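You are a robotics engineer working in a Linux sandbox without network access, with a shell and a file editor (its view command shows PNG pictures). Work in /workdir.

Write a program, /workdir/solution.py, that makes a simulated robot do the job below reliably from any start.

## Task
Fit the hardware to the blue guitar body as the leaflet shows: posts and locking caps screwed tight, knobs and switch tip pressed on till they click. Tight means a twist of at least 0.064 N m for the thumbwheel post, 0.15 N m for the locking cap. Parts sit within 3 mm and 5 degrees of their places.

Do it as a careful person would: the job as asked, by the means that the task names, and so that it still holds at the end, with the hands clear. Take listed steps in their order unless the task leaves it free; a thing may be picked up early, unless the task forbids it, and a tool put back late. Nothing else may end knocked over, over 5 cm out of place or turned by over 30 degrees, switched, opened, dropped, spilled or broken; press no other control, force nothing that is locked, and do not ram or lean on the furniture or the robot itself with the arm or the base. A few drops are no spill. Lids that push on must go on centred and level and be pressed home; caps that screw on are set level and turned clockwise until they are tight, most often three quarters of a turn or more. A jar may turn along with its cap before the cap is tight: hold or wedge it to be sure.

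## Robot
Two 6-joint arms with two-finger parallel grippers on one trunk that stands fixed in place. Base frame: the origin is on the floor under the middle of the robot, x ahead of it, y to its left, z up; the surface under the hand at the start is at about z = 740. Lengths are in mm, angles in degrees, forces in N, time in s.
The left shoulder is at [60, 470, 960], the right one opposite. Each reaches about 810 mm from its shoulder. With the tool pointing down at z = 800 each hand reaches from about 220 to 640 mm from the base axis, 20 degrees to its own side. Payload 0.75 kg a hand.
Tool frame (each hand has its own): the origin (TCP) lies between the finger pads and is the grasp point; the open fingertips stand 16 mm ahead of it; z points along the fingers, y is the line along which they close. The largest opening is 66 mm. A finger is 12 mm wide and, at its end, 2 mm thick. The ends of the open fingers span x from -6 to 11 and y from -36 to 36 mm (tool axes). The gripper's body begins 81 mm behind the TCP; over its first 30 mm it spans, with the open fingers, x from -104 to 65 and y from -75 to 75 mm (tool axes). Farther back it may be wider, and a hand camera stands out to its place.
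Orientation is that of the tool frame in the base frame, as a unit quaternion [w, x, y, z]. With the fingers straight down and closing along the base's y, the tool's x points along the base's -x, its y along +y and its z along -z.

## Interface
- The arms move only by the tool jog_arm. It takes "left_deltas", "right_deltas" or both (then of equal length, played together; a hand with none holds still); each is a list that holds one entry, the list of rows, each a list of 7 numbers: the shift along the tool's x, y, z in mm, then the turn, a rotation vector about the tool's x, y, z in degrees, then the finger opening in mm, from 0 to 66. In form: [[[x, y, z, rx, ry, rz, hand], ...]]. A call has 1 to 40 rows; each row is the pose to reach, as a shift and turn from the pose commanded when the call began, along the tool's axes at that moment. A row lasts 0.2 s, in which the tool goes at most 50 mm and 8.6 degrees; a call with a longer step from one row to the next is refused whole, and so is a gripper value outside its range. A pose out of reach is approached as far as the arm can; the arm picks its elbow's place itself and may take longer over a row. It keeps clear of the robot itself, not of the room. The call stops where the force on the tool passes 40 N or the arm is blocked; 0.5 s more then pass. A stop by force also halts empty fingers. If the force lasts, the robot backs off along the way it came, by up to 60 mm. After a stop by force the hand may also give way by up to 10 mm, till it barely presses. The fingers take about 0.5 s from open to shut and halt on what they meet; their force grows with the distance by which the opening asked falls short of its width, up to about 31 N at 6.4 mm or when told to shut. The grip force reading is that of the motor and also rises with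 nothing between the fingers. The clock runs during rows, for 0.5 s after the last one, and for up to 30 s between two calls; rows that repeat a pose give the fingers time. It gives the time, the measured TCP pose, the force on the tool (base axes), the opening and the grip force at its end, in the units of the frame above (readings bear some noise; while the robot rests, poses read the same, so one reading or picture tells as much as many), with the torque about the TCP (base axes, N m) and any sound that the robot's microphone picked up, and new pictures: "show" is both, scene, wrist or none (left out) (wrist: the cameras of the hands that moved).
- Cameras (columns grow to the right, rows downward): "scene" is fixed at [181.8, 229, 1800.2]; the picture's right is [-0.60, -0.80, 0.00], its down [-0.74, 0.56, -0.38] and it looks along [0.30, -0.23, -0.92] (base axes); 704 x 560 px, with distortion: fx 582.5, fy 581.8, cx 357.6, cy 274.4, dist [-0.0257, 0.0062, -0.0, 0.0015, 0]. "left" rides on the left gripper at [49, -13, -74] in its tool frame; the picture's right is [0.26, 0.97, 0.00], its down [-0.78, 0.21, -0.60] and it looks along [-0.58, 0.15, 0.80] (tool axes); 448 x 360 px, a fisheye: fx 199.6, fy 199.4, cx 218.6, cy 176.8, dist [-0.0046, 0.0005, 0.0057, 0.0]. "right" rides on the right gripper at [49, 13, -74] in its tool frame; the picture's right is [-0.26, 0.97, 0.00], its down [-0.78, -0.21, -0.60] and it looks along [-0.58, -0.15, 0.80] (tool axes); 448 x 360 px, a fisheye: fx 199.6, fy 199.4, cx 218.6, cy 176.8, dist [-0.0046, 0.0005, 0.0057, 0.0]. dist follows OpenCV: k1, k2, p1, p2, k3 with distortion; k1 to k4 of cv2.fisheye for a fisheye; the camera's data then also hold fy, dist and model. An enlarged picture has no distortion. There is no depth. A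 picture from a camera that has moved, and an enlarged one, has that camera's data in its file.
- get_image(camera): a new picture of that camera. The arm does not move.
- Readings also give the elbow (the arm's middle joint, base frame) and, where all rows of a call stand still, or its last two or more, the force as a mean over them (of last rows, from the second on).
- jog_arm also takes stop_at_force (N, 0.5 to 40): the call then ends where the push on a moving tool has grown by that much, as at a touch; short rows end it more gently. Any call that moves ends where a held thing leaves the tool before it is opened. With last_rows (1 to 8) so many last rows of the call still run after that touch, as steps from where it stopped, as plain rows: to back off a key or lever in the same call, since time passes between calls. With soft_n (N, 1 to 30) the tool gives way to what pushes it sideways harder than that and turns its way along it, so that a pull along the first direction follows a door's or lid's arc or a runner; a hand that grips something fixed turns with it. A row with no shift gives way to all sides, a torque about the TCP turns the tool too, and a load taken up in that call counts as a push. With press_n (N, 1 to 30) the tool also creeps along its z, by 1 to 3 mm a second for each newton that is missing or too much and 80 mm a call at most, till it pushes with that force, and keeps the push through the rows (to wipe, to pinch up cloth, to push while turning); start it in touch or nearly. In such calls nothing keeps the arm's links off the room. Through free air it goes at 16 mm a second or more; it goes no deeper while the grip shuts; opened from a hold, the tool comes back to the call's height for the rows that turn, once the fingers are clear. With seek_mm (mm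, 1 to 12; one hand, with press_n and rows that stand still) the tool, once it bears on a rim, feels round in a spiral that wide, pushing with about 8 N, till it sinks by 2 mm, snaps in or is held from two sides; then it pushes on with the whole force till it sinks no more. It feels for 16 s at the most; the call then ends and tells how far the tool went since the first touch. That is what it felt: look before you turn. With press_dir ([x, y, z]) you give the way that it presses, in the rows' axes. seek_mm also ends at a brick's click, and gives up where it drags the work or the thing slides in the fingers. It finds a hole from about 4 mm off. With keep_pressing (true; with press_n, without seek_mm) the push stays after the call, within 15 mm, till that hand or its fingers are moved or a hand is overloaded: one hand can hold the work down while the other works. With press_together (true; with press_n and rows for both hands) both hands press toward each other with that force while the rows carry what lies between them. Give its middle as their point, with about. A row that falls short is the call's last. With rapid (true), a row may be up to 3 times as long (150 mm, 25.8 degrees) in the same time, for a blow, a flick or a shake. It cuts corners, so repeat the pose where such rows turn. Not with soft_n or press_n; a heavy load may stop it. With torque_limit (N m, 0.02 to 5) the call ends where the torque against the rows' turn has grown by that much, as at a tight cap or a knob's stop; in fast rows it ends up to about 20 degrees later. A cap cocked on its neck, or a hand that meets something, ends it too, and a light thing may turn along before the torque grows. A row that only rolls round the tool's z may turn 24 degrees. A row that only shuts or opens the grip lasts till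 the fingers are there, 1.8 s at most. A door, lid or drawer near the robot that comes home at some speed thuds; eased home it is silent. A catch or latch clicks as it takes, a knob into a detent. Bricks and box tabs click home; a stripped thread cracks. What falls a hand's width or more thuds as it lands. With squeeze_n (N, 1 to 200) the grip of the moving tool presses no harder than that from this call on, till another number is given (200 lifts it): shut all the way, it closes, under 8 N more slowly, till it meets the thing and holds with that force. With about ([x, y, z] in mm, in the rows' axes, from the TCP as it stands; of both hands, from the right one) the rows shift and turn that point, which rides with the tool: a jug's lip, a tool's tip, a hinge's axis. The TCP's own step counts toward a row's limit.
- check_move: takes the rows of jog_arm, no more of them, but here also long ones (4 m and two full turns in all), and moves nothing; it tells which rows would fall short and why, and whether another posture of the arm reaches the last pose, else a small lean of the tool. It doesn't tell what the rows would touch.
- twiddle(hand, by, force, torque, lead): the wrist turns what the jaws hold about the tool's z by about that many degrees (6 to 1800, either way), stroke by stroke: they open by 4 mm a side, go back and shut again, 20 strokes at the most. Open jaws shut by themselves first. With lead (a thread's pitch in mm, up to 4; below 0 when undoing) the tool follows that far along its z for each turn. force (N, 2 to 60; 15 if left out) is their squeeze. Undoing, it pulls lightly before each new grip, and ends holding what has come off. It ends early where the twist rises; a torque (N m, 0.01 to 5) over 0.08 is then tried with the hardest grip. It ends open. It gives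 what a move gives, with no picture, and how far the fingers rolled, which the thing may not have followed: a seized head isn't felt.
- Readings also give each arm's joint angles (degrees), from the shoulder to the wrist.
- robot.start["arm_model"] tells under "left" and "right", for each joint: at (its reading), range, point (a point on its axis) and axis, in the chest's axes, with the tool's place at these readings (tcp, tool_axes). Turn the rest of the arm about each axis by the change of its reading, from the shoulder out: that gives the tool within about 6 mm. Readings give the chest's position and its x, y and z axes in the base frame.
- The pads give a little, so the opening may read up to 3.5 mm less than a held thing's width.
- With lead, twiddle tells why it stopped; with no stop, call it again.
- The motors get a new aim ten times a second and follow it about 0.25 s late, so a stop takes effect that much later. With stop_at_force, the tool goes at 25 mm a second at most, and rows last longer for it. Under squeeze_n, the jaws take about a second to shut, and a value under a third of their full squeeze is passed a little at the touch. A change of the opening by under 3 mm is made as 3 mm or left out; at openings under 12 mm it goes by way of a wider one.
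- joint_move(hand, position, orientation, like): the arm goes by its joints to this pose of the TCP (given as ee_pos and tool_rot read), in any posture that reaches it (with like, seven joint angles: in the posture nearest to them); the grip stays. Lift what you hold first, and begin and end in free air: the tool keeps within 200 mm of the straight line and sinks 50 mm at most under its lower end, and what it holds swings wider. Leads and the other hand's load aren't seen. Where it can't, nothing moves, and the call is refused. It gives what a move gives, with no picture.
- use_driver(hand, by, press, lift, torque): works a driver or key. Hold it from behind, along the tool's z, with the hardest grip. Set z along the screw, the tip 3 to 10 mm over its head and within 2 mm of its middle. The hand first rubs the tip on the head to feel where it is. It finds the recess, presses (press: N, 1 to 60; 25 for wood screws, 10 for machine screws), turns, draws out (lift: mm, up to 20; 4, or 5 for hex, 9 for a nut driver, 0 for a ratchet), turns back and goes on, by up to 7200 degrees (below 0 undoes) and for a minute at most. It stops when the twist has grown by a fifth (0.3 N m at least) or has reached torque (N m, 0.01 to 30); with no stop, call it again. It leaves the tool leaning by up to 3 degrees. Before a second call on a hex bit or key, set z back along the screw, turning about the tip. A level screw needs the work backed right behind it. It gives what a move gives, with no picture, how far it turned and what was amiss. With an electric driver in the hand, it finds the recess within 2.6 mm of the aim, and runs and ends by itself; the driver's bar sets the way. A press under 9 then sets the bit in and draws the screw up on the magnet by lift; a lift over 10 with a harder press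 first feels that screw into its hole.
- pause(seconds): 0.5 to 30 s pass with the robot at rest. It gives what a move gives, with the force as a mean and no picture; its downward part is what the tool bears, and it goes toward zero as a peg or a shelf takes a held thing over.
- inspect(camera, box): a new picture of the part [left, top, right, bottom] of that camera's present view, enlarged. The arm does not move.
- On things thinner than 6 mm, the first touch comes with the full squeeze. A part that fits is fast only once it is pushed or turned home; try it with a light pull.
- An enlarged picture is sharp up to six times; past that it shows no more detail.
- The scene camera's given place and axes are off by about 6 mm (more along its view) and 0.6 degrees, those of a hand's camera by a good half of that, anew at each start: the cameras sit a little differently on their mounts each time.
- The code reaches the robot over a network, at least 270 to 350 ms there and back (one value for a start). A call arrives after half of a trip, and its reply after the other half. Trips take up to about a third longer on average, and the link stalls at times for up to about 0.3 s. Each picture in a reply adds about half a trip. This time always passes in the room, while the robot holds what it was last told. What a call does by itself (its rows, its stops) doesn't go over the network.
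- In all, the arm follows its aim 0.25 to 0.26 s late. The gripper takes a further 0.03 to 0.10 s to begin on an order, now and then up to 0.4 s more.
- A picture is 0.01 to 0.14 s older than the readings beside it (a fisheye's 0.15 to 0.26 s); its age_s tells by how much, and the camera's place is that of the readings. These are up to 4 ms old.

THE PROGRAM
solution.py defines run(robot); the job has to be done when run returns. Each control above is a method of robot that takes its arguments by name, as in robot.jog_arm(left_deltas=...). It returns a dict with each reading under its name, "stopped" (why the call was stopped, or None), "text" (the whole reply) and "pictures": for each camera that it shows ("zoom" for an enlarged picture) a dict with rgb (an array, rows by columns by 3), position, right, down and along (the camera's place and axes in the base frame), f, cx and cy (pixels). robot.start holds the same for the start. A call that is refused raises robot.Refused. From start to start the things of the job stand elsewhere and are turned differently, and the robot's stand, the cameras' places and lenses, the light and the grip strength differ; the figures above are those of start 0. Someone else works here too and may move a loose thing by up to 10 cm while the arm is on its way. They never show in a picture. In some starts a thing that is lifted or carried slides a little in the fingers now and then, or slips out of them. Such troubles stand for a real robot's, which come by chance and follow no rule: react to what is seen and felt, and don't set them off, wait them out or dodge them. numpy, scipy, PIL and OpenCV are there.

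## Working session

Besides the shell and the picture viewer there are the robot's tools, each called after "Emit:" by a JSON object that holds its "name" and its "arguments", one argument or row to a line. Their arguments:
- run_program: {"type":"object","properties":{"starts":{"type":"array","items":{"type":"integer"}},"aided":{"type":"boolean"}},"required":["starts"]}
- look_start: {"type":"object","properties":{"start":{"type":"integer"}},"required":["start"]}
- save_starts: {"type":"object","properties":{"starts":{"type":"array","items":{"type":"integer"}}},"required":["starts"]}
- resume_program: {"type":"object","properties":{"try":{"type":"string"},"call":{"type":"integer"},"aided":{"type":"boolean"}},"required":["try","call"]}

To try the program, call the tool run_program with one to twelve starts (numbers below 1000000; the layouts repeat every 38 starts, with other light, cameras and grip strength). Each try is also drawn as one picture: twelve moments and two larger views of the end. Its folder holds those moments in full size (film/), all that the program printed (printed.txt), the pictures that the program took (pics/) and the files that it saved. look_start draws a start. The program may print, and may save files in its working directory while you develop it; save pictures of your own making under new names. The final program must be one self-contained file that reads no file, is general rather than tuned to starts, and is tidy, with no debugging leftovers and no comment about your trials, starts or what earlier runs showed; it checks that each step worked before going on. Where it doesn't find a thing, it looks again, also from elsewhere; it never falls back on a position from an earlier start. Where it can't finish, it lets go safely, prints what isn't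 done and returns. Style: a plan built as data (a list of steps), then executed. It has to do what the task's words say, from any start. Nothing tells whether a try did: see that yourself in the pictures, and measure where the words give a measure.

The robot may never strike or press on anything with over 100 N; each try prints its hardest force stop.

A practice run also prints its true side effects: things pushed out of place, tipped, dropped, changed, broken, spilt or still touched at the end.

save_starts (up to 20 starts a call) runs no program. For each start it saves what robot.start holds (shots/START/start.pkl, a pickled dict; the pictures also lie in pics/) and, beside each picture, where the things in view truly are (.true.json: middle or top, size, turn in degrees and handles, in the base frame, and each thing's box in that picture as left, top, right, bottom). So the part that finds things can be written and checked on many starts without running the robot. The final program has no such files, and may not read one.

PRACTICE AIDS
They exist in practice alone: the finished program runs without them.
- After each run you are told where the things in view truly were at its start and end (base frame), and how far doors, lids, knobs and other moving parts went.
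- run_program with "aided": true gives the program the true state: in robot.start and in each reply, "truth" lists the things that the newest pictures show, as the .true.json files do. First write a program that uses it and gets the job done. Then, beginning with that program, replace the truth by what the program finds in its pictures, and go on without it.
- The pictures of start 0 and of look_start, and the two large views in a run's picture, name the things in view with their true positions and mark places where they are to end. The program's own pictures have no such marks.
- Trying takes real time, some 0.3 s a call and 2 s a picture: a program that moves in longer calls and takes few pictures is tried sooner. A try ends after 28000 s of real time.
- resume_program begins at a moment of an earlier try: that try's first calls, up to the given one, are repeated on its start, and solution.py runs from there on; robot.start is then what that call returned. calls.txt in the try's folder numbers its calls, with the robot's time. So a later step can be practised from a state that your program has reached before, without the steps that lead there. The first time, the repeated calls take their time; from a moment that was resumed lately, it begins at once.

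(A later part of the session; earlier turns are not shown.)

View /workdir/pics/a.png

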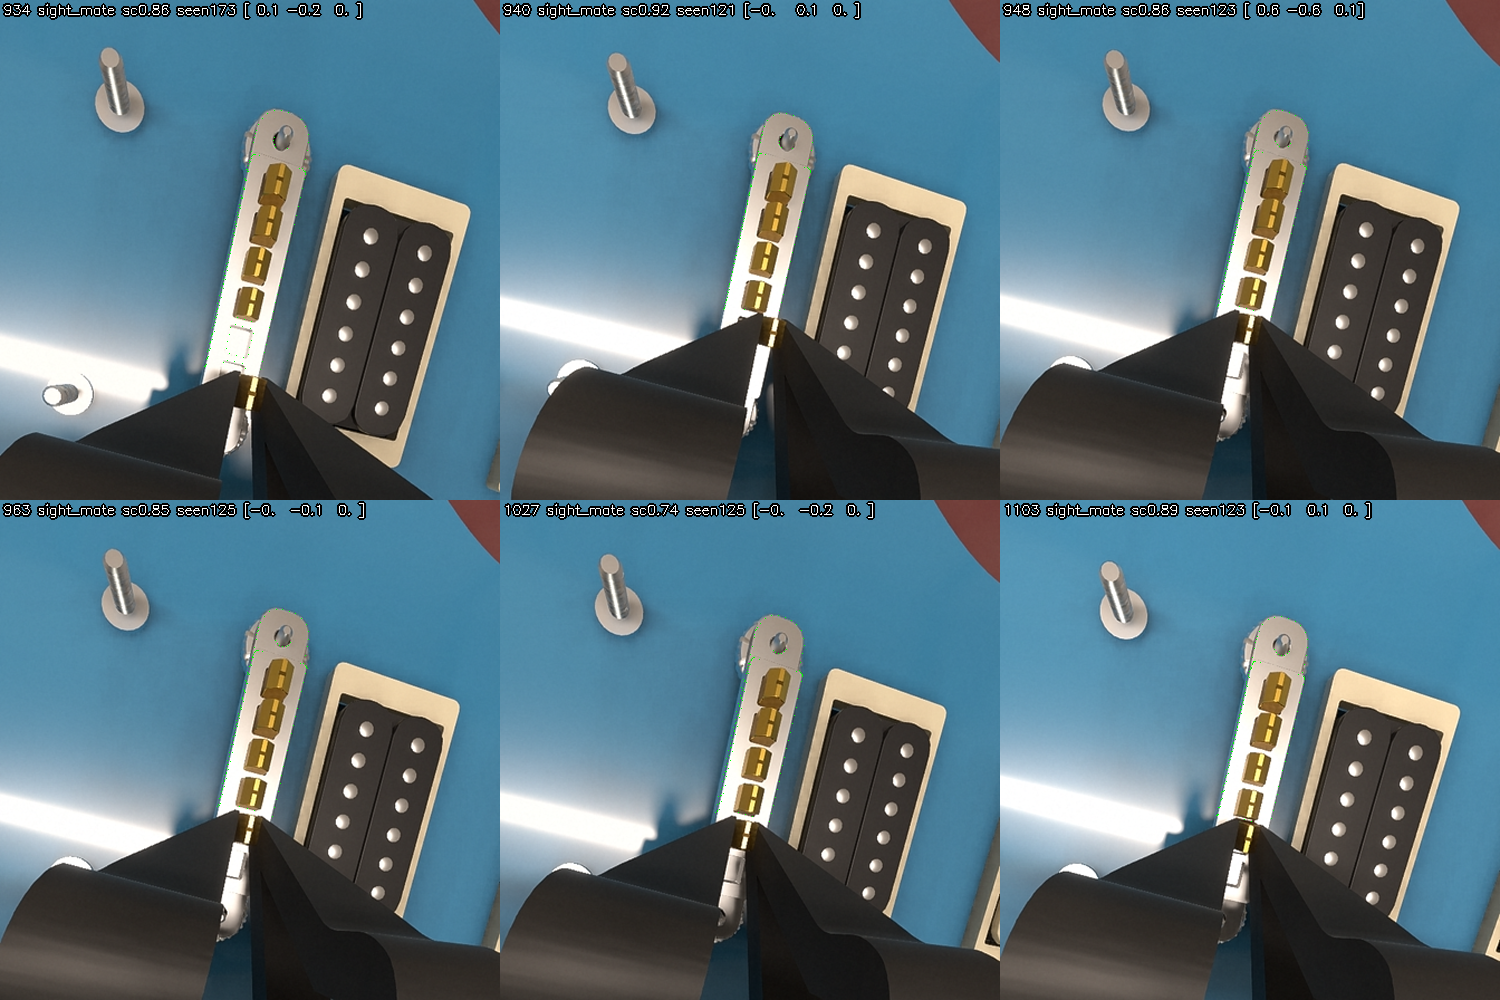

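```bash
cd /workdir; wc -l s/*.py; cat s/k_work.py
```

```text
    97 s/a_geometry.py
    97 s/b_shapes.py
   142 s/c_catalogue.py
   139 s/d_view.py
   121 s/e_bench.py
   297 s/e_find.py
   126 s/f_kinematics.py
   261 s/g_hand.py
    79 s/h_bench.py
   221 s/i_plan.py
   232 s/j_look.py
   505 s/k_work.py
  2317 total


# ------------------------------------------------------------------- holding

FULL_SQUEEZE = 200


class Hold:
    """A part in a hand's fingers. Its seat is its pose in the tool's frame."""

    def __init__(self, hand, kind, seat):
        self.hand, self.kind, self.seat, self.width = hand, kind, seat, hand.width

    @property
    def pose(self):
        return self.hand.tool @ self.seat

    @property
    def height(self):
        return self.pose[2, 3]

    @property
    def screen(self):
        return self.kind.screen, self.pose, 1

    @property
    def grasp(self):
        return Grasps(inverse(self.seat)[None], np.array([self.width + 1]), np.zeros(1))

    def tool_for(self, place):
        return place @ inverse(self.seat)

    def turned_from(self, seat):
        return norm(change_to(self.seat, seat)[3:])

    def view(self):
        return self.hand.zoom(ball(apply(self.pose, self.kind.middle), self.kind.radius + 8), detail=8)

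    def slips(self, pivot):
        """The poses that the part may have come to by sliding or turning, or have if it is the other way up."""
        kind, place, (step, far) = self.kind, self.pose, (5, 3) if self.kind.large else (3.5, 2)
        changes = [(x * step, 0, z * step, 0, 0, 0) for x in range(-3, 4) for z in range(-2, 3) if 0 < np.hypot(x, z) <= far]
        changes += [(0, 0, 0, 0, angle, 0) for angle in (15, -15)]
        places = [pivot @ moved(np.eye(4), change) @ inverse(pivot) @ place for change in np.array(changes)]
        waist = Z * (kind.grips[0].low + kind.grips[0].high) / 2
        return places + [place @ moved_about(np.eye(4), waist, np.r_[0, 0, 0, 180 * Y])] * kind.round

    def measure(self, level=None):
        """Take the seat from a picture. If the underside rests on a level, that settles the part's distance."""
        view, shape, middle = self.view(), self.kind.shape, self.kind.middle
        place, pivot, scale = self.pose, view.tool @ pose(PINCH), scale_at(view, self.pose[:3, 3])
        same, *others = [fit([view], shape, start, spread_about(pivot, start, [1.5, 0.2, 1, 2, 4, 2]), 2.5 * scale)
                         for start in [place, *self.slips(pivot)]]
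        other = best_of(found._replace(score=found.score * min(found.seen / (0.9 * same.seen + 1e-6), 1) - 0.05
                                       - 0.006 * norm(apply(found.pose, middle) - apply(place, middle))) for found in others)
        best = best_of([same, other])
        if level is not None:
            resting = fit([view], shape, slid(place, view, level - place[2, 3]), [1, 1, 0.1, 1.5, 1.5, 1.5], 1.5 * scale)
            best = resting if resting.score > max(0.45, other.score - 0.05) else best
        self.seat = inverse(view.tool) @ best.pose

    def facing(self, place, obstacles):
        """Of the poses in which the part lies as in this one, the easiest for the hand; None if there is none."""
        station = Station(self.kind, place, [self.hand], self.grasp, watched=True, slack=15).check(obstacles)
        return station.best()[0] if np.isfinite(station.costs.min()) else None

    def land(self, place, height, overshoot, within):
        """Bring the part down on a place from a height, by the shoulder alone."""
        hand, point, level = self.hand, self.seat[:3, 3], place[2, 3]
        hand.settle(self.tool_for(pose(-height * hand.dip(point)) @ place), point, within)
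        hand.sink(self.height - level + overshoot, point)
        if self.height > level + 0.5:
            hand.sink(self.height - level + overshoot + 1, point)

    def lower(self, level):
        """Lower the part straight to a level, or until something stops it."""
        hand, before = self.hand, np.inf
        entry = raised(hand.tool, -self.height)
        while level + 0.5 < self.height < before - 1:
            before = self.height
            hand.move(*hand.line_to(raised(entry, max(level - 2, before - 7))), speed=0.3, free=False)

    def let_go(self, rise):
        hand, tool = self.hand, self.hand.tool
        hand.hold = None
        hand.move(*hand.line_to(lifted(tool, rise)), speed=0.6, grip=opening_for(self.width + 1))


class Twist:
    """A hand that turns a round part on its place, stroke by stroke: clockwise, or with a sense of -1 back."""

    def __init__(self, fitter, part, step, sense):
        self.hand, tools = best_stroke(step.kind, step.place(step.home), fitter.hands, fitter.bench.obstacles(part))
        self.sight = lambda: fitter.sight_body(self.hand, step, [(step.kind.screen, part.pose, 2)]) @ tools[::sense]
        self.width, self.squeeze, self.turned, self.strokes, self.misses = step.kind.grips[0].width, step.squeeze, 0, 0, 0
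        fitter.travel(self.hand, raised(tools[::sense][0], 16), opening=45)
        self.engage()

    def engage(self):
        """Lower the open fingers around the part."""
        hand, self.tools = self.hand, self.sight()
        hand.move(*hand.line_to(lifted(self.tools[0], 12)), grip=opening_for(self.width))
        hand.move(*hand.line_to(self.tools[0]), speed=0.4)

    def withdraw(self, **options):
        self.hand.move(*self.hand.line_to(lifted(self.hand.tool, 18)), speed=0.6, **options)

    def stroke(self, most, **options):
        """Grip, turn by at most so much, let go and come back. Tells whether the twist stopped the wrist."""
        hand, self.strokes = self.hand, self.strokes + 1
        if self.strokes % 4 == 0:
            self.tools = self.sight()
        tools = self.tools[:int(most / 5) + 1]
        hand.settle(tools[0], within=(1.3, 1.2, 4))
        start = hand.tool
        stopped = not hand.move(*map(hand.within_reach, tools[1:]), free=False, grip=0, squeeze_n=self.squeeze, **options)
        angle = norm(change_to(hand.tool, start)[3:])
        self.turned += max(angle, 5)
        if abs(hand.width + 1 - self.width) > 4:
            self.misses += 1
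            self.withdraw(grip=opening_for(hand.width + 1))
            if self.misses > 2:
                raise Trouble('the fingers keep coming off it')
            hand.move(*hand.line_to(raised(tools[0], 16)), opening=45)
            self.engage()
            return False
        back = [raised(tool, 3) for tool in tools[min(int(angle / 5), len(tools) - 2):0:-1]] + [tools[0]]
        hand.move(*map(hand.within_reach, back), grip=opening_for(self.width))
        self.misses = max(self.misses - 0.5, 0)
        return stopped


# ------------------------------------------------------------------- fitting

ATTEMPTS, HOPS = 16, 16
THREAD, SHORT = 1450, 25      # about how far the posts and caps turn until they are home, and a short stroke
PLANAR = np.array([1, 1, 0, 0, 0, 1 / 3])     # how the body may slide and turn on the mat
ASIDE = unit((-0.89, 0, -0.45))        # across the camera's line of sight to the fingertips, in the tool's frame


class Fitter(Lookout):
    """Takes parts from the bench to their places."""

    origin = spot = np.zeros(3)          # where the part in work set out from, and where it last was

    def carry_out(self, step):
        """Fit a part, with as many set-downs and new tries as that takes."""
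        part, failures, self.looks = None, 0, []
        for _ in range(ATTEMPTS):
            part = part or self.choose(step, failures)
            self.origin = self.spot = middle_of(part)
            try:
                if step.bears(part, step.seat):
                    if step.fasten(self, part, step):
                        self.bench.mate(None)
                        self.bench.fitted.append(Found(step.kind, step.place(step.home), 1))
                        return
                    part = self.examine(step)
                part = self.advance(part, step)
            except Trouble as trouble:
                print(f'{step.name}: {trouble}; looking again')
                self.empty_hands()
                part, failures = self.track_down(step), failures + 1
        raise Trouble(f'{ATTEMPTS} attempts were not enough')

    def empty_hands(self):
        """Put down whatever is still held, right where it is."""
        for hold in [hand.hold for hand in self.hands if hand.hold]:
            with contextlib.suppress(Trouble):
                hold.lower(TABLE - 30)
            hold.let_go(28)

    def choose(self, step, failures):
        """The nearest and best seen loose part for a step, or after failures each of the others in turn."""
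        grounds = sorted(HUNTING_GROUNDS, key=lambda point: norm(point - self.spot[:2]))
        for afresh in (False, True):
            if not self.bench.of_kind(step.kind):
                self.hunt(step.kind, grounds, afresh)
        parts = sorted(self.bench.of_kind(step.kind), key=lambda part: norm(middle_of(part)[:2] - step.at) - 500 * part.score)
        if not parts:
            raise Trouble(f'no {step.kind.name} is to be seen')
        return parts[failures % len(parts)]

    def track_down(self, step):
        """Look for a part that went astray: on its place if it was near there, and back along its way."""
        if norm(self.spot[:2] - step.at) < 30 + step.kind.radius:
            with contextlib.suppress(Trouble):
                return self.examine(step)
            with contextlib.suppress(Trouble):
                if (part := self.study(step.kind, apply(step.place(step.mouth), step.kind.middle), 35)) and part.kind is step.kind:
                    return part
        self.hunt(step.kind, np.linspace(self.spot, self.origin, int(norm(self.spot - self.origin) / 120) + 2))
        return None

    def advance(self, part, step):
        """Take a part one leg of its way. Gives it as it lies afterwards."""
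        kind, transfer = part.kind, plan(part, step.place(step.seat), self.hands, self.bench.obstacles(part))
        if transfer is None:
            self.bench.forget(part)
            raise Trouble('no grasp takes it to its place')
        hand, tool = transfer.hand, transfer.source @ transfer.grasp
        self.travel(hand, lifted(tool, 28), opening=max(transfer.opening, 36))
        if part.mated:
            found, tool = part, self.sight_body(hand, step, [(kind.screen, part.pose, 2)]) @ tool
        else:
            found, view = self.look_again(hand, part)
            place = nearest_alike(kind, found.pose, part.pose)
            if angle_between(place[:3, 2], part.pose[:3, 2]) > 8 or norm(change_to(place, part.pose)[3:]) > 10:
                return found
            expected = pose(part.pose[:3, 3], place[:3, :3]) if norm(middle_of(found) - middle_of(part)) < 5 else place
            tool = fit([view], kind.shape, place, [1.2, 1.2, 0.7, 0.5, 0.5, 3], 5, expected).pose @ inverse(part.pose) @ tool
        self.bench.forget(found)
        try:
            hold = self.pick(kind, transfer, tool)
            if not transfer.final:
                return self.set_down(hold, transfer.target @ transfer.grasp)
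            self.put_on(hold, step)
        except Trouble as trouble:
            self.spot = apply(hand.tool, PINCH)
            if not hand.hold:
                raise
            print(f'{step.name}: {trouble}; setting it aside')
            return self.set_aside(hand.hold)
        return self.examine(step)

    def pick(self, kind, transfer, tool):
        """Take up a part from a tool pose."""
        for hand in self.hands:
            hand.clicked = False
        hand = transfer.hand
        hand.move(*hand.line_to(lifted(tool, 14)), opening=transfer.opening)
        hand.move(*hand.line_to(tool), speed=0.4)
        hand.settle(tool)
        hand.grip(0, squeeze_n=FULL_SQUEEZE)
        seat = pose((apply(inverse(hand.tool), apply(tool, PINCH)) - PINCH) * [1, 0, 1]) @ inverse(transfer.grasp)
        hand.hold = hold = Hold(hand, kind, seat)
        if abs(hand.width + 1 - transfer.width) > 4 or hand.width < 0.8:
            hold.let_go(25)
            raise Trouble('the fingers did not get hold of it')
        hand.move(*hand.line_to(raised(hand.tool, 25)), speed=0.6)
        hold.measure()
        return hold

    def set_down(self, hold, tool):
        """Put a held part down from about this tool pose. Gives it as it lies then."""
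        hand, kind = hold.hand, hold.kind
        tool = raised(tool, rise_to_rest(kind, tool @ hold.seat))
        self.travel(hand, raised(tool, 14))
        hand.move(*hand.line_to(raised(tool, 2)), speed=0.4)
        hand.sink(hand.tool[2, 3] - tool[2, 3] + 2.5, hold.seat[:3, 3])
        place = hold.pose
        hold.let_go(28)
        return self.look_again(hand, Found(kind, place, 0))[0]

    def set_aside(self, hold):
        """Put a held part down where that is easiest with the grasp that it has."""
        obstacles = self.bench.obstacles()
        stations = resting_stations(hold.kind, hold.kind.steady_rests, obstacles, [hold.hand], hold.grasp)
        stations = [station for station in stations if np.isfinite(station.check(obstacles).costs.min())]
        if not stations:
            raise Trouble('there is no place to set it down')
        place = min(stations, key=lambda station: station.costs.min()).best()[0]
        self.spot = place[:3, 3]
        return self.set_down(hold, hold.tool_for(place))

    def sight_body(self, hand, step, screens=()):
        """How the body is shifted as the hand's camera sees it, which makes up for the arm's errors.

        If the body itself has slid on the mat, the frame goes along with it.
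        """
        def match(start, slide, reach):
            spread = spread_about(pose(view.eye), np.eye(4), [1, 1, 1, 0.2, 0.2, 0.2]) + np.diag(slide * PLANAR) ** 2
            return fit([view], LANDMARKS, start, spread, reach)

        view = hand.zoom(ball(step.place(0)[:3, 3], 110), [*screens, *self.bench.screens()])
        found = match(np.eye(4), 1, 9)
        if found.score < 0.65:
            wide = best_of(match(pose((x, y, 0)), 8, 24) for x, y in itertools.product((0, 12, -12), repeat=2))
            found = wide if wide.score > found.score + 0.05 else found
        slide = change_to(found.pose, np.eye(4)) * (PLANAR > 0)
        if found.score > 0.55 and norm(slide[PLANAR > 0] / PLANAR[PLANAR > 0]) > 4:
            self.reframe(inverse(moved(np.eye(4), slide)))
            return inverse(moved(np.eye(4), slide)) @ found.pose
        return found.pose if found.score > 0.4 else np.eye(4)

    def reframe(self, change):
        """Carry the hands and what lies beside the body over into a changed frame."""
        for model in [hand.model for hand in self.hands]:
            model.nominal = pose(-model.errors[model.SHIFT]) @ change @ model.shoulder
        self.bench.loose = [part if GROUND.at(middle_of(part)) > MAT / 2 else part._replace(pose=change @ part.pose)
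                            for part in self.bench.loose]
        self.bench.leaflet = change @ self.bench.leaflet

    def sight_mate(self, hand, step, shift, screens):
        """The shift, as the thing that a step's part goes on bears it out."""
        shape, nominal, single = step.mate
        view = hand.zoom(apply(nominal, shape.points * 1.3), [*screens, *self.bench.screens(single)], detail=6)
        found = fit([view], shape, shift @ nominal, [0.5, 0.5, 0.15, 0.1, 0.1, 0.5], 1.2 * scale_at(view, nominal[:3, 3]))
        return found.pose @ inverse(nominal) if found.seen > 12 and found.score > 0.3 else shift

    def put_on(self, hold, step):
        """Take a held part to its place, put it on and let go."""
        hand = hold.hand
        for _ in range(2):
            place = hold.facing(step.place(step.seat), self.bench.obstacles())
            if place is None:
                raise Trouble('it cannot be put on as it is held')
            mouth, before = raised(place, step.mouth - step.seat), hold.seat
            self.travel(hand, self.hover(step, hold.tool_for(mouth)))
            hold.measure()
            if hold.turned_from(before) < 8:
                break
        else:
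            raise Trouble('it keeps turning in the fingers')
        shift = self.sight_mate(hand, step, self.sight_body(hand, step, [hold.screen]), [hold.screen])
        self.insert(hold, step, mouth, shift)
        self.spot = hold.pose[:3, 3]
        hold.let_go(14)
        self.bench.mate(Found(step.kind, step.place(step.seat), 1, True))

    def hover(self, step, tool):
        """A pose above and beside a tool pose at the mouth, from which the camera sees past the part."""
        aside, height = tool[:3, :3] @ ASIDE, max(14, 30 - step.mouth)
        return pose(Z * height + aside * [1, 1, 0] * max(min(step.kind.radius, 26) + 4 - height * aside[2], 0)) @ tool

    def insert(self, hold, step, mouth, shift):
        """Lower a part onto its mate. Each landing on the rim rules out a patch of where the opening may be.

        A small part first touches the rim on purpose, which tells how far it is from the camera.
        """
        hand, level, seat = hold.hand, (shift @ mouth)[2, 3], hold.seat
        offsets = np.mgrid[-2:2:41j, -2:2:41j, 0:1].reshape(3, -1).T
        odds = np.exp(-0.5 * (norm(offsets, axis=1) / 0.45) ** 2)
        first = hold.tool_for(shift @ mouth @ pose(Y * step.rim))
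        hand.move(*hand.line_to(raised(first, 14))[:-1], hand.within_reach(raised(first, 4)), speed=0.4)
        if step.rim:
            hold.land(shift @ mouth @ pose(Y * step.rim), 4, 6.5, (0.6, 1.5, 3))
            hold.measure(level if hold.height > level - 4.5 else hold.height)
            shift = self.sight_mate(hand, step, shift, [hold.screen])
        for _ in range(HOPS):
            if hold.height < level - 1:
                hand.move(*hand.line_to(raised(hand.tool, level - hold.height + 2)), speed=0.3, free=False)
            if hold.turned_from(seat) > 15:
                break
            best = offsets[cv2.GaussianBlur(odds.reshape(41, 41), (0, 0), 10 * step.play).argmax()]
            hold.land(pose(best) @ shift @ mouth, 2.5, 4.5, (step.play, 1.2, min(60 * step.play / step.kind.radius, 1.5)))
            if hold.height < level - 0.6 and self.sinks_in(hold, step, shift @ mouth):
                return
            hold.measure(level if hold.height > level - (0.3 if step.rim else 2) else hold.height)
            shift = self.sight_mate(hand, step, shift, [hold.screen])
            tried = (hold.pose - shift @ mouth)[:3, 3] * [1, 1, 0]
            odds *= 1 - 0.85 * ramp(abs(offsets - tried).max(axis=1), step.play + 0.2, step.play - 0.1)
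        hand.move(*hand.line_to(raised(hand.tool, level - hold.height + 15)), speed=0.5)
        raise Trouble('it does not go in')

    def sinks_in(self, hold, step, mouth):
        """Take a part on down from the mouth. Tells whether it went in."""
        depth = step.mouth - step.seat
        if step.snug:
            hold.hand.bear_down((6, 10, 14, 18, 22), hold.seat[:3, 3], depth + 2)
        else:
            hold.lower(mouth[2, 3] - depth)
        way = (hold.pose - mouth)[:3, 3]
        return hold.hand.clicked or (-way[2] > (2 if step.snug else 0.6 * depth)
                                     and norm(way[:2]) < np.clip(0.45 * step.kind.radius, 3.5, 7))

    def sight_place(self, step):
        """A slanting view of a step's place, its camera set right by the body's landmarks."""
        kind, place = step.kind, step.place(step.seat)
        hand = self.look_at(apply(place, kind.middle), 125 + kind.radius / 2, 48)
        shift = self.sight_body(hand, step, [(kind.screen, place, 3)])
        view = hand.zoom(ball(apply(shift @ place, kind.middle), kind.radius + 14),
                         [(BODY_BLOCK, np.eye(4), 0), *self.bench.screens()], detail=6)
        view.camera = inverse(shift) @ view.camera
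        return view

    def examine(self, step):
        """See how a part sits on its place, from up to three sides if it does not sit well. Gives the part."""
        kind, views = step.kind, []
        levels = np.linspace(step.home, step.mouth, int(step.mouth - step.home) // 3 + 2)
        starts = [step.place(level) for level in levels]
        slants = [moved(step.place((step.seat + step.mouth) / 2), np.r_[0, 0, 0, side * axis * 10])
                  for axis in (X, Y) for side in (1, -1)]
        while len(views) < 3:
            views.append(self.sight_place(step))
            reach = 2 * scale_at(views[0], starts[0][:3, 3])
            fits = [fit(views, kind.shape, start, [0.4, 0.4, 1.5, 1.5, 1.5, 1], reach) for start in starts]
            if len(views) == 3:
                fits += [fit(views, kind.shape, start, [2, 2, 2, 6, 6, 3], 2 * reach) for start in starts[-1:] + slants]
            best = max(fits, key=lambda found: found.score - 0.005 * abs(found.pose[2, 3] - step.seat))
            part = Found(kind, best.pose, best.score, True)
            if part.score > 0.45 and step.bears(part, step.seat):
                break
        if self.bench.mate(part if part.score > 0.4 else None) is None:
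            raise Trouble('it is not on its place')
        return part

    # The ways to fasten a part that sits on its mate. Each tells whether it is fast.

    def lay(self, part, step):
        return True

    def press(self, part, step):
        """Press a part on with the shut fingertips until it clicks."""
        for aside in (0 * X, 0 * X, X, -X):
            if any(hand.clicked for hand in self.hands):
                break
            part = self.examine(step) if aside.any() else part
            top = apply(part.pose, 2 * step.kind.middle)
            hand, tool = best_press(top, self.hands, self.bench.obstacles(part), self.idle())
            tip = apply(inverse(tool), top)
            self.travel(hand, raised(tool, 14), opening=45)
            touch = self.sight_body(hand, step, [(step.kind.screen, part.pose, 2)]) @ tool @ pose(2 * aside)
            hand.move(*hand.line_to(pose(-3 * hand.dip(tip)) @ touch), speed=0.4, grip=0, squeeze_n=FULL_SQUEEZE)
            hand.settle(pose(-3 * hand.dip(tip)) @ touch, tip, (0.6, 1.5, 5))
            hand.sink(8, tip)
            hand.bear_down((13, 18, 23, 28), tip, part.pose[2, 3] - step.home + 4)
            hand.move(*hand.line_to(raised(hand.tool, 14)), speed=0.6)
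        return any(hand.clicked for hand in self.hands)

    def screw(self, part, step):
        """Screw a part home and tight. If that fails, undo it so that it can be set anew."""
        for _ in range(3):
            if self.tighten(part, step):
                return True
            part = self.examine(step)
        twist = Twist(self, part, step, -1)
        while twist.turned < 1.2 * THREAD:
            twist.stroke(180)
        twist.withdraw()
        return False

    def tighten(self, part, step):
        """Turn a part until its twist keeps stopping the wrist and then, if it is home, until the fingers slip.

        Near the thread's end the strokes are short, since fingers that slip for long work their way off.
        """
        twist, stops, home = Twist(self, part, step, 1), 0, step.bears(part, step.home)
        while twist.turned < 1.4 * THREAD and stops < 3:
            stopped = twist.stroke(SHORT if stops else max(0.93 * THREAD - twist.turned, SHORT), torque_limit=0.08)
            stops = stops + 1 if stopped else max(stops - 0.5, 0)
        if home := home or (stops >= 3 and twist.turned > 0.8 * THREAD):
            for _ in range(3):
                twist.stroke(SHORT)
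        twist.withdraw()
        return home


# ------------------------------------------------------------------- the plan

class Step(namedtuple('Step', 'kind at mouth seat home play rim mate fasten squeeze snug', defaults=[FULL_SQUEEZE, False])):
    """A part and its place.

    mouth, seat, home: the heights of its underside where it meets its mate, is let go, and is fastened.
    play: how far off it may be and still go in. rim: how far off it lands squarely on the rim.
    mate: what it goes on. squeeze: the grip for turning it. snug: whether it has to be pushed on while held.
    """

    @property
    def name(self):
        return f'{self.kind.name} at ({self.at[0]:g}, {self.at[1]:g})'

    def place(self, level):
        return pose((*self.at, level))

    def bears(self, part, level):
        """Whether a part sits squarely on this place, at the level or below."""
        slack = self.mouth - self.seat if self.snug else 2.4
        return (part.mated and part.pose[2, 3] < level + slack and norm(part.pose[:2, 3] - self.at) < 2.5
                and angle_between(part.pose[:3, 2], Z) < (4 if self.kind.large else 6))


def on(shape, at, level=0, pair=False):
    """A mate: its shape, its pose, and the shape of which it may be a pair."""
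    return joined((shape, 0, [(43, 0), (-43, 0)])) if pair else shape, pose((*at, level)), shape


PLAN = [
    Step(BLACK_PICKUP, CAVITIES[0], 0, -16, -16, 0.4, 0, on(CAVITY, CAVITIES[0]), Fitter.lay),
    Step(CREAM_PICKUP, CAVITIES[1], 0, -16, -16, 0.4, 0, on(CAVITY, CAVITIES[1]), Fitter.lay),
    Step(RING, CAVITIES[0], 10, 0, 0, 0.4, 0, on(BLACK_PICKUP.shape, CAVITIES[0], -16), Fitter.lay),
    Step(RING, CAVITIES[1], 10, 0, 0, 0.4, 0, on(CREAM_PICKUP.shape, CAVITIES[1], -16), Fitter.lay),
    *[Step(POST, at, 0.15, -6.2, -9.7, 0.5, 5, on(BUSHING, at), Fitter.screw, squeeze=24) for at in BUSHINGS],
    Step(BRIDGE, (0, 44), 17.3, 6.2, 6.2, 0.5, 0, on(POST.shape, (0, 44), -9.7, pair=True), Fitter.lay),
    *[Step(SADDLE, (x, 44), 18, 14, 14, 0.3, 5.5, on(BRIDGE.shape, (0, 44), 6.2), Fitter.lay) for x in POCKETS[::-1]],
    Step(TAILPIECE, (0, 92), 22.6, 2, 2, 0.4, 0, on(STUD, (0, 92), pair=True), Fitter.lay),
    *[Step(CAP, at, 22.6, 19.3, 14.8, 0.5, 6.5, on(STUD, at), Fitter.screw) for at in STUDS],
    *[Step(KNOB, at, 15.4, 4.7, 2.3, 0.6, 0, on(POT, at), Fitter.press) for at in POTS],
    Step(TIP, SWITCH, 15, 4.8, 4.8, 0.6, 3, on(LEVER, SWITCH), Fitter.press, snug=True),
]


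def run(robot):
    fitter, remaining = Fitter(robot), list(PLAN)
    try:
        fitter.prepare()
        while remaining:
            fitter.carry_out(remaining[0])
            remaining.pop(0)
    except Trouble as trouble:
        print(f'Stopped: {trouble}. Not done: ' + ', '.join(step.name for step in remaining))
    with contextlib.suppress(Trouble):
        fitter.empty_hands()
        for hand in list(fitter.out):
            fitter.park(hand)
```

```bash
cd /workdir; cat s/g_hand.py
```

```text
# ---------------------------------------------------------------------- hands

PINCH = np.array([3.4, 0.5, 14.75])        # the middle between the fingertips, in the tool's frame
FINGER_SECTIONS = np.array([(16, -1.8, 8.5, 0, 2), (-9, -9.2, 17.2, 1.7, 12.8), (-34, -19, 24.5, 3, 22),
                            (-75, -30, 30, 3, 45)])      # z, then the spans in x and y
FINGER = np.array([(x, y, z - 16 + PINCH[2]) for z in (16, 13, 10, 6, 1, -4, -10, -17, -25, -34, -50, -70)
                   for section in [[np.interp(-z, -FINGER_SECTIONS[:, 0], side) for side in FINGER_SECTIONS.T]]
                   for x in np.linspace(*section[1:3], 3 if z > 8 else 5) for y in section[3:]])
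HOUSING = np.array([(x, y, z) for x in (-42, -6, 30) for y in range(-75, 76, 25) for z in (-72, -103)]
                   + [(x, y, z) for x, z in ((-70, -100), (-100, -92), (-118, -118), (-76, -140)) for y in (-21, 0, 21)]
                   + [(x, y, z) for x, z in ((47, -67), (63, -80), (60, -105)) for y in (-26, -9, 9, 26)]
                   + [(x, y, z) for x in (-35, 35) for y in (-42, 42) for z in (-140, -185, -230)], float)


def finger_points(opening):
    """Points on both fingers, in the tool's frame."""
    return np.vstack([(FINGER + Y * opening / 2) * [1, side, 1] + Y * PINCH[1] for side in (1, -1)])


def gripper_shape(opening):
    points = finger_points(opening).reshape(2, -1, 3)
    return Shape([*points, block(45, 90, -110, -75, (-10, 0))], spacing=50)


def fingertips(opening):
    """The ends of the fingers as their camera sees them."""
    end = np.array([(-1.8, 0, 0), (8.5, 0, 0), (-1.3, 2, 0), (8, 2, 0),
                    (-9.2, 1.7, -25), (17.2, 1.7, -25), (-9.2, 12.8, -25), (13, 12.8, -25)]) + Y * opening / 2
    shape = Shape([end * [1, side, 1] + PINCH * [0, 1, 1] for side in (1, -1)], spacing=1.5)
    shape.sharp &= shape.points[:, 2] > PINCH[2] - 24.5
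    return shape


def pointing(heading, lean):
    """A tool's turn: fingers down and their camera toward the heading's back, then leaned toward the heading."""
    return turn(Z * heading) @ turn(Y * (180 - lean))


def lifted(tool, rise):
    """A tool pose drawn up so that the open fingers slide past what is between them."""
    return pose(unit(Z - tool[2, 1] * tool[:3, 1]) * rise) @ tool


def paced(waypoints, speed=1.0):
    """Joint angles a row apart along straight joint moves through the waypoints, eased in and out."""
    dense = np.vstack([waypoints[:1]] + [np.linspace(a, b, int(abs(b - a).max() / 3) + 2)[1:]
                                         for a, b in zip(waypoints, waypoints[1:])])
    tools = [forward(joints) for joints in dense]
    steps = [max(norm(change[:3]) / 42, norm(change[3:]) / 7.5, 1e-6) for change in map(change_to, tools[1:], tools)]
    progress = np.r_[0, np.cumsum(steps)] / speed
    count = int(progress[-1] + min(2.2, 0.9 + 3 * np.sqrt(progress[-1])))
    pace = np.minimum(np.minimum(np.arange(count) + 1, np.arange(count, 0, -1)), 2.5) if count else np.ones(1)
    return np.array([np.interp(np.cumsum(pace) / pace.sum() * progress[-1], progress, angles) for angles in dense.T]).T


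class Hand:
    """One arm with its gripper and camera. It leads each joint by that joint's sag and friction."""

    HOME = pose((250, 0, 60), pointing(0, 0))
    STIFFNESS = np.radians([110, 265, 250, 65, 100, 30])     # N m for a degree

    def __init__(self, robot, side):
        sign = SIDES[side]
        self.robot, self.side, self.fold = robot, side, np.array([sign, 1, 1, sign, 1, sign])
        self.base = np.array([60, -470 * sign, 960])
        self.model = Calibration(side, pose(self.base - (490, -70, 793)))
        self.lead = np.array([[0, 0, -0.1, 0, -0.1, 0], [0.1, 0.8, 0.38, 0.16, 0.16, 0.16]]).T     # sag, friction
        self.doubt = np.array([np.diag([0.2, 0.3 * friction]) ** 2 for friction in self.lead[:, 1]])
        self.opening, self.hold, self.clicked = 66.0, None, False
        self.tint, self.lens_shifts = 0.0, []
        self.lens = View(robot.start['pictures'][side], np.eye(4))
        self.read(robot.start)
        self.aim = None

    def read(self, reply):
        """Take in a reply's readings. The joint angles are rounded, so the tool's pose refines them."""
        self.reply = reply
        joints = np.array(reply[f'{self.side}_joint angles'])[[0, 1, 3, 4, 5, 6]] * self.fold
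        tool = pose(reply[f'{self.side}_ee_pos'] - self.base,
                    Rotation.from_quat(np.roll(reply[f'{self.side}_tool_rot'], -1)).as_matrix())
        self.joints = joints + np.linalg.lstsq(np.vstack([jacobian(joints), 1.4 * np.eye(6)]),
                                               np.r_[change_to(tool, forward(joints)), np.zeros(6)], rcond=None)[0]
        self.width = reply[f'{self.side}_grip_width']
        self.clicked |= 'snap' in reply['text'] or 'click' in reply['text']
        if self.side in reply.get('pictures', {}):
            read_camera = self.camera_in(reply['pictures'][self.side]) @ inverse(MOUNTS[self.side])
            self.lens_shifts.append(read_camera[:3, 3] - forward(self.joints)[:3, 3])

    @property
    def tool(self):
        return self.model.tool(self.joints)

    def camera_in(self, picture):
        u, _, vt = np.linalg.svd(np.array([picture['right'], picture['down'], picture['along']]).T)
        return pose(picture['position'] - self.base, u @ vt)

    def view_of(self, picture, screens):
        """A view from this hand's camera; the picture's data also tell where the arm was."""
        read_tool = pose(-np.median(self.lens_shifts, axis=0)) @ self.camera_in(picture) @ inverse(MOUNTS[self.side])
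        self.joints = backward(read_tool)
        fingers = gripper_shape(self.width), self.tool, 0.5 if self.opening < self.width else 2
        view = View(picture, self.model.camera(self.joints), [fingers, *screens], self.tint)
        view.joints, view.tool = self.joints, self.tool
        return view

    def zoom(self, points, screens=(), detail=4):
        """An enlarged view that takes in the points, with at most so many pixels to the millimetre."""
        self.lens.camera = self.model.camera(self.joints)
        pixels = self.lens.project(points)
        half = np.clip(np.ptp(pixels, axis=0).max() / 2, 30, 150)
        middle = np.clip((pixels.min(axis=0) + pixels.max(axis=0)) / 2, half, self.lens.size - half)
        box = [int(round(value)) for value in (*(middle - half), *(middle + half))]
        picture = self.robot.inspect(camera=self.side, box=box)['pictures']['zoom']
        depth = max(apply(inverse(self.lens.camera), points)[:, 2].mean(), 60)
        return self.view_of(shrunk(picture, detail * depth / picture['f']), screens)

    def resume(self):
        """Tell the arm its pose outright, since rows count from the pose that it was last told."""
        self.aim = self.joints + self.offset(self.joints, 0)
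        tool = forward(self.aim)
        with contextlib.suppress(self.robot.Refused):
            self.read(self.robot.joint_move(
                hand=self.side, position=(tool[:3, 3] + self.base).tolist(),
                orientation=np.roll(Rotation.from_matrix(tool[:3, :3]).as_quat(), 1).tolist()))

    def offset(self, joints, sense):
        """How far the aim has to lead the joints while they move in the given senses."""
        return self.lead[:, 0] - Y[[0, 1, 0, 0, 0, 0]] * 0.15 * (weight_on(joints)[1] - 6.5) + sense * self.lead[:, 1]

    def send(self, aims, opening=None, **options):
        """Give the motors a row for each aim. Tells whether the rows ran to their end."""
        self.opening = self.opening if opening is None else float(np.clip(opening, 0, 66))
        tools = [forward(self.aim)]
        for last, aim in zip([self.aim, *aims], aims):
            change = change_to(forward(aim), tools[-1])
            count = int(max(norm(change[:3]) / 48, norm(change[3:]) / 8.3)) + 1
            tools += [forward(between) for between in np.linspace(last, aim, count + 1)[1:]]
        for first in range(0, len(tools) - 1, 40):
            steps = inverse(tools[first]) @ np.array(tools[first + 1:first + 41])
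            rows = [[*step[:3, 3].tolist(), *turn_of(step).tolist(), self.opening] for step in steps]
            extra = {name: value for name, value in options.items() if name != 'show' or first + 41 >= len(tools)}
            try:
                self.read(self.robot.jog_arm(**{f'{self.side}_deltas': [rows]}, **extra))
            except self.robot.Refused as refusal:
                self.aim = None
                raise Trouble(f'a move was refused ({refusal})') from refusal
            if stopped := self.reply['stopped']:
                break
        self.aim = aims[-1]
        if stopped:
            self.resume()
        if self.hold and self.width < max(self.hold.width - 3, self.hold.width / 2):
            self.hold = None
            raise Trouble('it slipped out of the fingers')
        return not stopped

    def move(self, *waypoints, speed=1.0, free=True, grip=None, **options):
        """Go through joint waypoints, after a grip if one is given. Tells whether the arm got there.

        What a move in free air falls short by teaches the lead.
        """
        if self.aim is None:
            self.resume()
        start, goal = self.joints, waypoints[-1]
        aims, marks, sense = [], start, np.zeros(6)
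        if grip is not None:
            aims, options['opening'] = [self.aim], grip
        for joints in paced(np.array([start, *waypoints]), speed):
            moving = abs(joints - marks) > 0.02
            sense, marks = np.where(moving, np.sign(joints - marks), sense), np.where(moving, joints, marks)
            aims.append(joints + self.offset(joints, sense))
        if not self.send(aims + aims[-1:] * 2 + [goal + self.offset(goal, 0)], **options):
            return False
        if free and abs(goal - self.joints).max() > 4:
            self.resume()
            return False
        if free:
            self.learn(goal - self.joints, sense, goal - start)
        return True

    def learn(self, shortfall, sense, travel):
        for joint in np.flatnonzero(sense):
            doubt, part = self.doubt[joint], np.array([1, sense[joint]])
            doubt += np.diag([0.02 + 0.002 * abs(travel[joint]), 0.003 + 0.0005 * abs(travel[joint])]) ** 2
            gain = doubt @ part / (part @ doubt @ part + 0.06 ** 2)
            self.lead[joint] += gain * np.clip(shortfall[joint], -0.6, 0.6)
            doubt -= np.outer(gain, part @ doubt)

    def grip(self, opening, **options):
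        """Open or shut the fingers where they are."""
        return self.send([self.aim], opening, **options)

    def line_to(self, tool, step=12):
        """The joint waypoints of a straight move."""
        start = self.tool
        change = change_to(tool, start)
        count = int(norm(change[:3]) / step) + 1
        return [self.within_reach(moved(start, change * (k + 1) / count)) for k in range(count)]

    def within_reach(self, tool):
        """The joints for a tool pose, drawn in toward the shoulder if the arm is too short for it."""
        for _ in range(100):
            if span_of(inverse(self.model.shoulder) @ tool) < LONGEST_SPAN + 6:
                break
            tool = pose(2 * unit(self.model.shoulder[:3, 3] - apply(tool, -LINKS[5])) * [1, 1, 0]) @ tool
        return self.model.joints(tool)

    def rates(self, point):
        """How a point of the tool's frame shifts, and the tool turns, for a degree of each joint."""
        rates = jacobian(self.joints + self.model.bend(self.joints))
        rates[:3] += np.radians(np.cross(rates[3:].T, self.tool[:3, :3] @ point)).T
        return rates

    def dip(self, point):
        """The way that a point of the tool's frame goes for each millimetre that the shoulder alone lowers it."""
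        way = self.rates(point)[:3, 1]
        return way / -way[2]

    def settle(self, tool, point=PINCH, within=(0.8, 0.8, 1.5), tries=4):
        """Bring a point of the tool's frame to where it is at a tool pose, moving as few of the big joints as may be.

        within: the tolerances across the way that the shoulder lowers the point, along it, and in the heading.
        """
        across, along, heading = within
        weights = np.diag(1 / np.array([across, across, along, 1.5, 1.5, heading]))
        weights[:2, 2] = self.dip(point)[:2] / across
        for attempt in range(tries + 1):
            error = weights @ np.r_[apply(tool, point) - apply(self.tool, point), change_to(tool, self.tool)[3:]]
            if (abs(error) < 1).all() or attempt == tries:
                return (abs(error) < 2).all()
            rates = weights @ self.rates(point)
            for joints in ([3, 4, 5], [1, 3, 4, 5], [0, 3, 4, 5], [0, 1, 3, 4, 5], list(range(6))):
                step = np.zeros(6)
                step[joints] = np.linalg.lstsq(rates[:, joints], error, rcond=None)[0]
                if (abs(error - rates @ step) < 0.7).all():
                    break
            self.move(self.joints + step)

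    def sink(self, depth, point):
        """Lower a point of the tool's frame by the shoulder alone, so that no other joint slips."""
        return self.move(self.joints + Y[[0, 1, 0, 0, 0, 0]] * depth / -self.rates(point)[2, 1], free=False)

    def push(self, forces, point, joints):
        """Lean on the joints' springs, from these angles, so that a point of the tool's frame pushes straight down."""
        bends = np.degrees(self.rates(point)[2] / -1000) / self.STIFFNESS
        rest = joints + self.offset(joints, np.clip(bends * 200, -1, 1))
        return self.send([rest + bends * force for force in forces])

    def bear_down(self, forces, point, travel):
        """Push straight down harder and harder, until there is a click or the point gives way too far."""
        start, force, joints = self.tool, 3, self.joints
        for harder in forces:
            if not self.push([*np.linspace(force, harder, 4), harder, harder], point, joints):
                return
            force, way = harder, apply(self.tool, point) - apply(start, point)
            joints = self.within_reach(raised(start, way[2]))
            if self.clicked or norm(way[:2]) > 4 or -way[2] > travel:
                break
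        self.push(np.linspace(force, 0, 4), point, joints)
```

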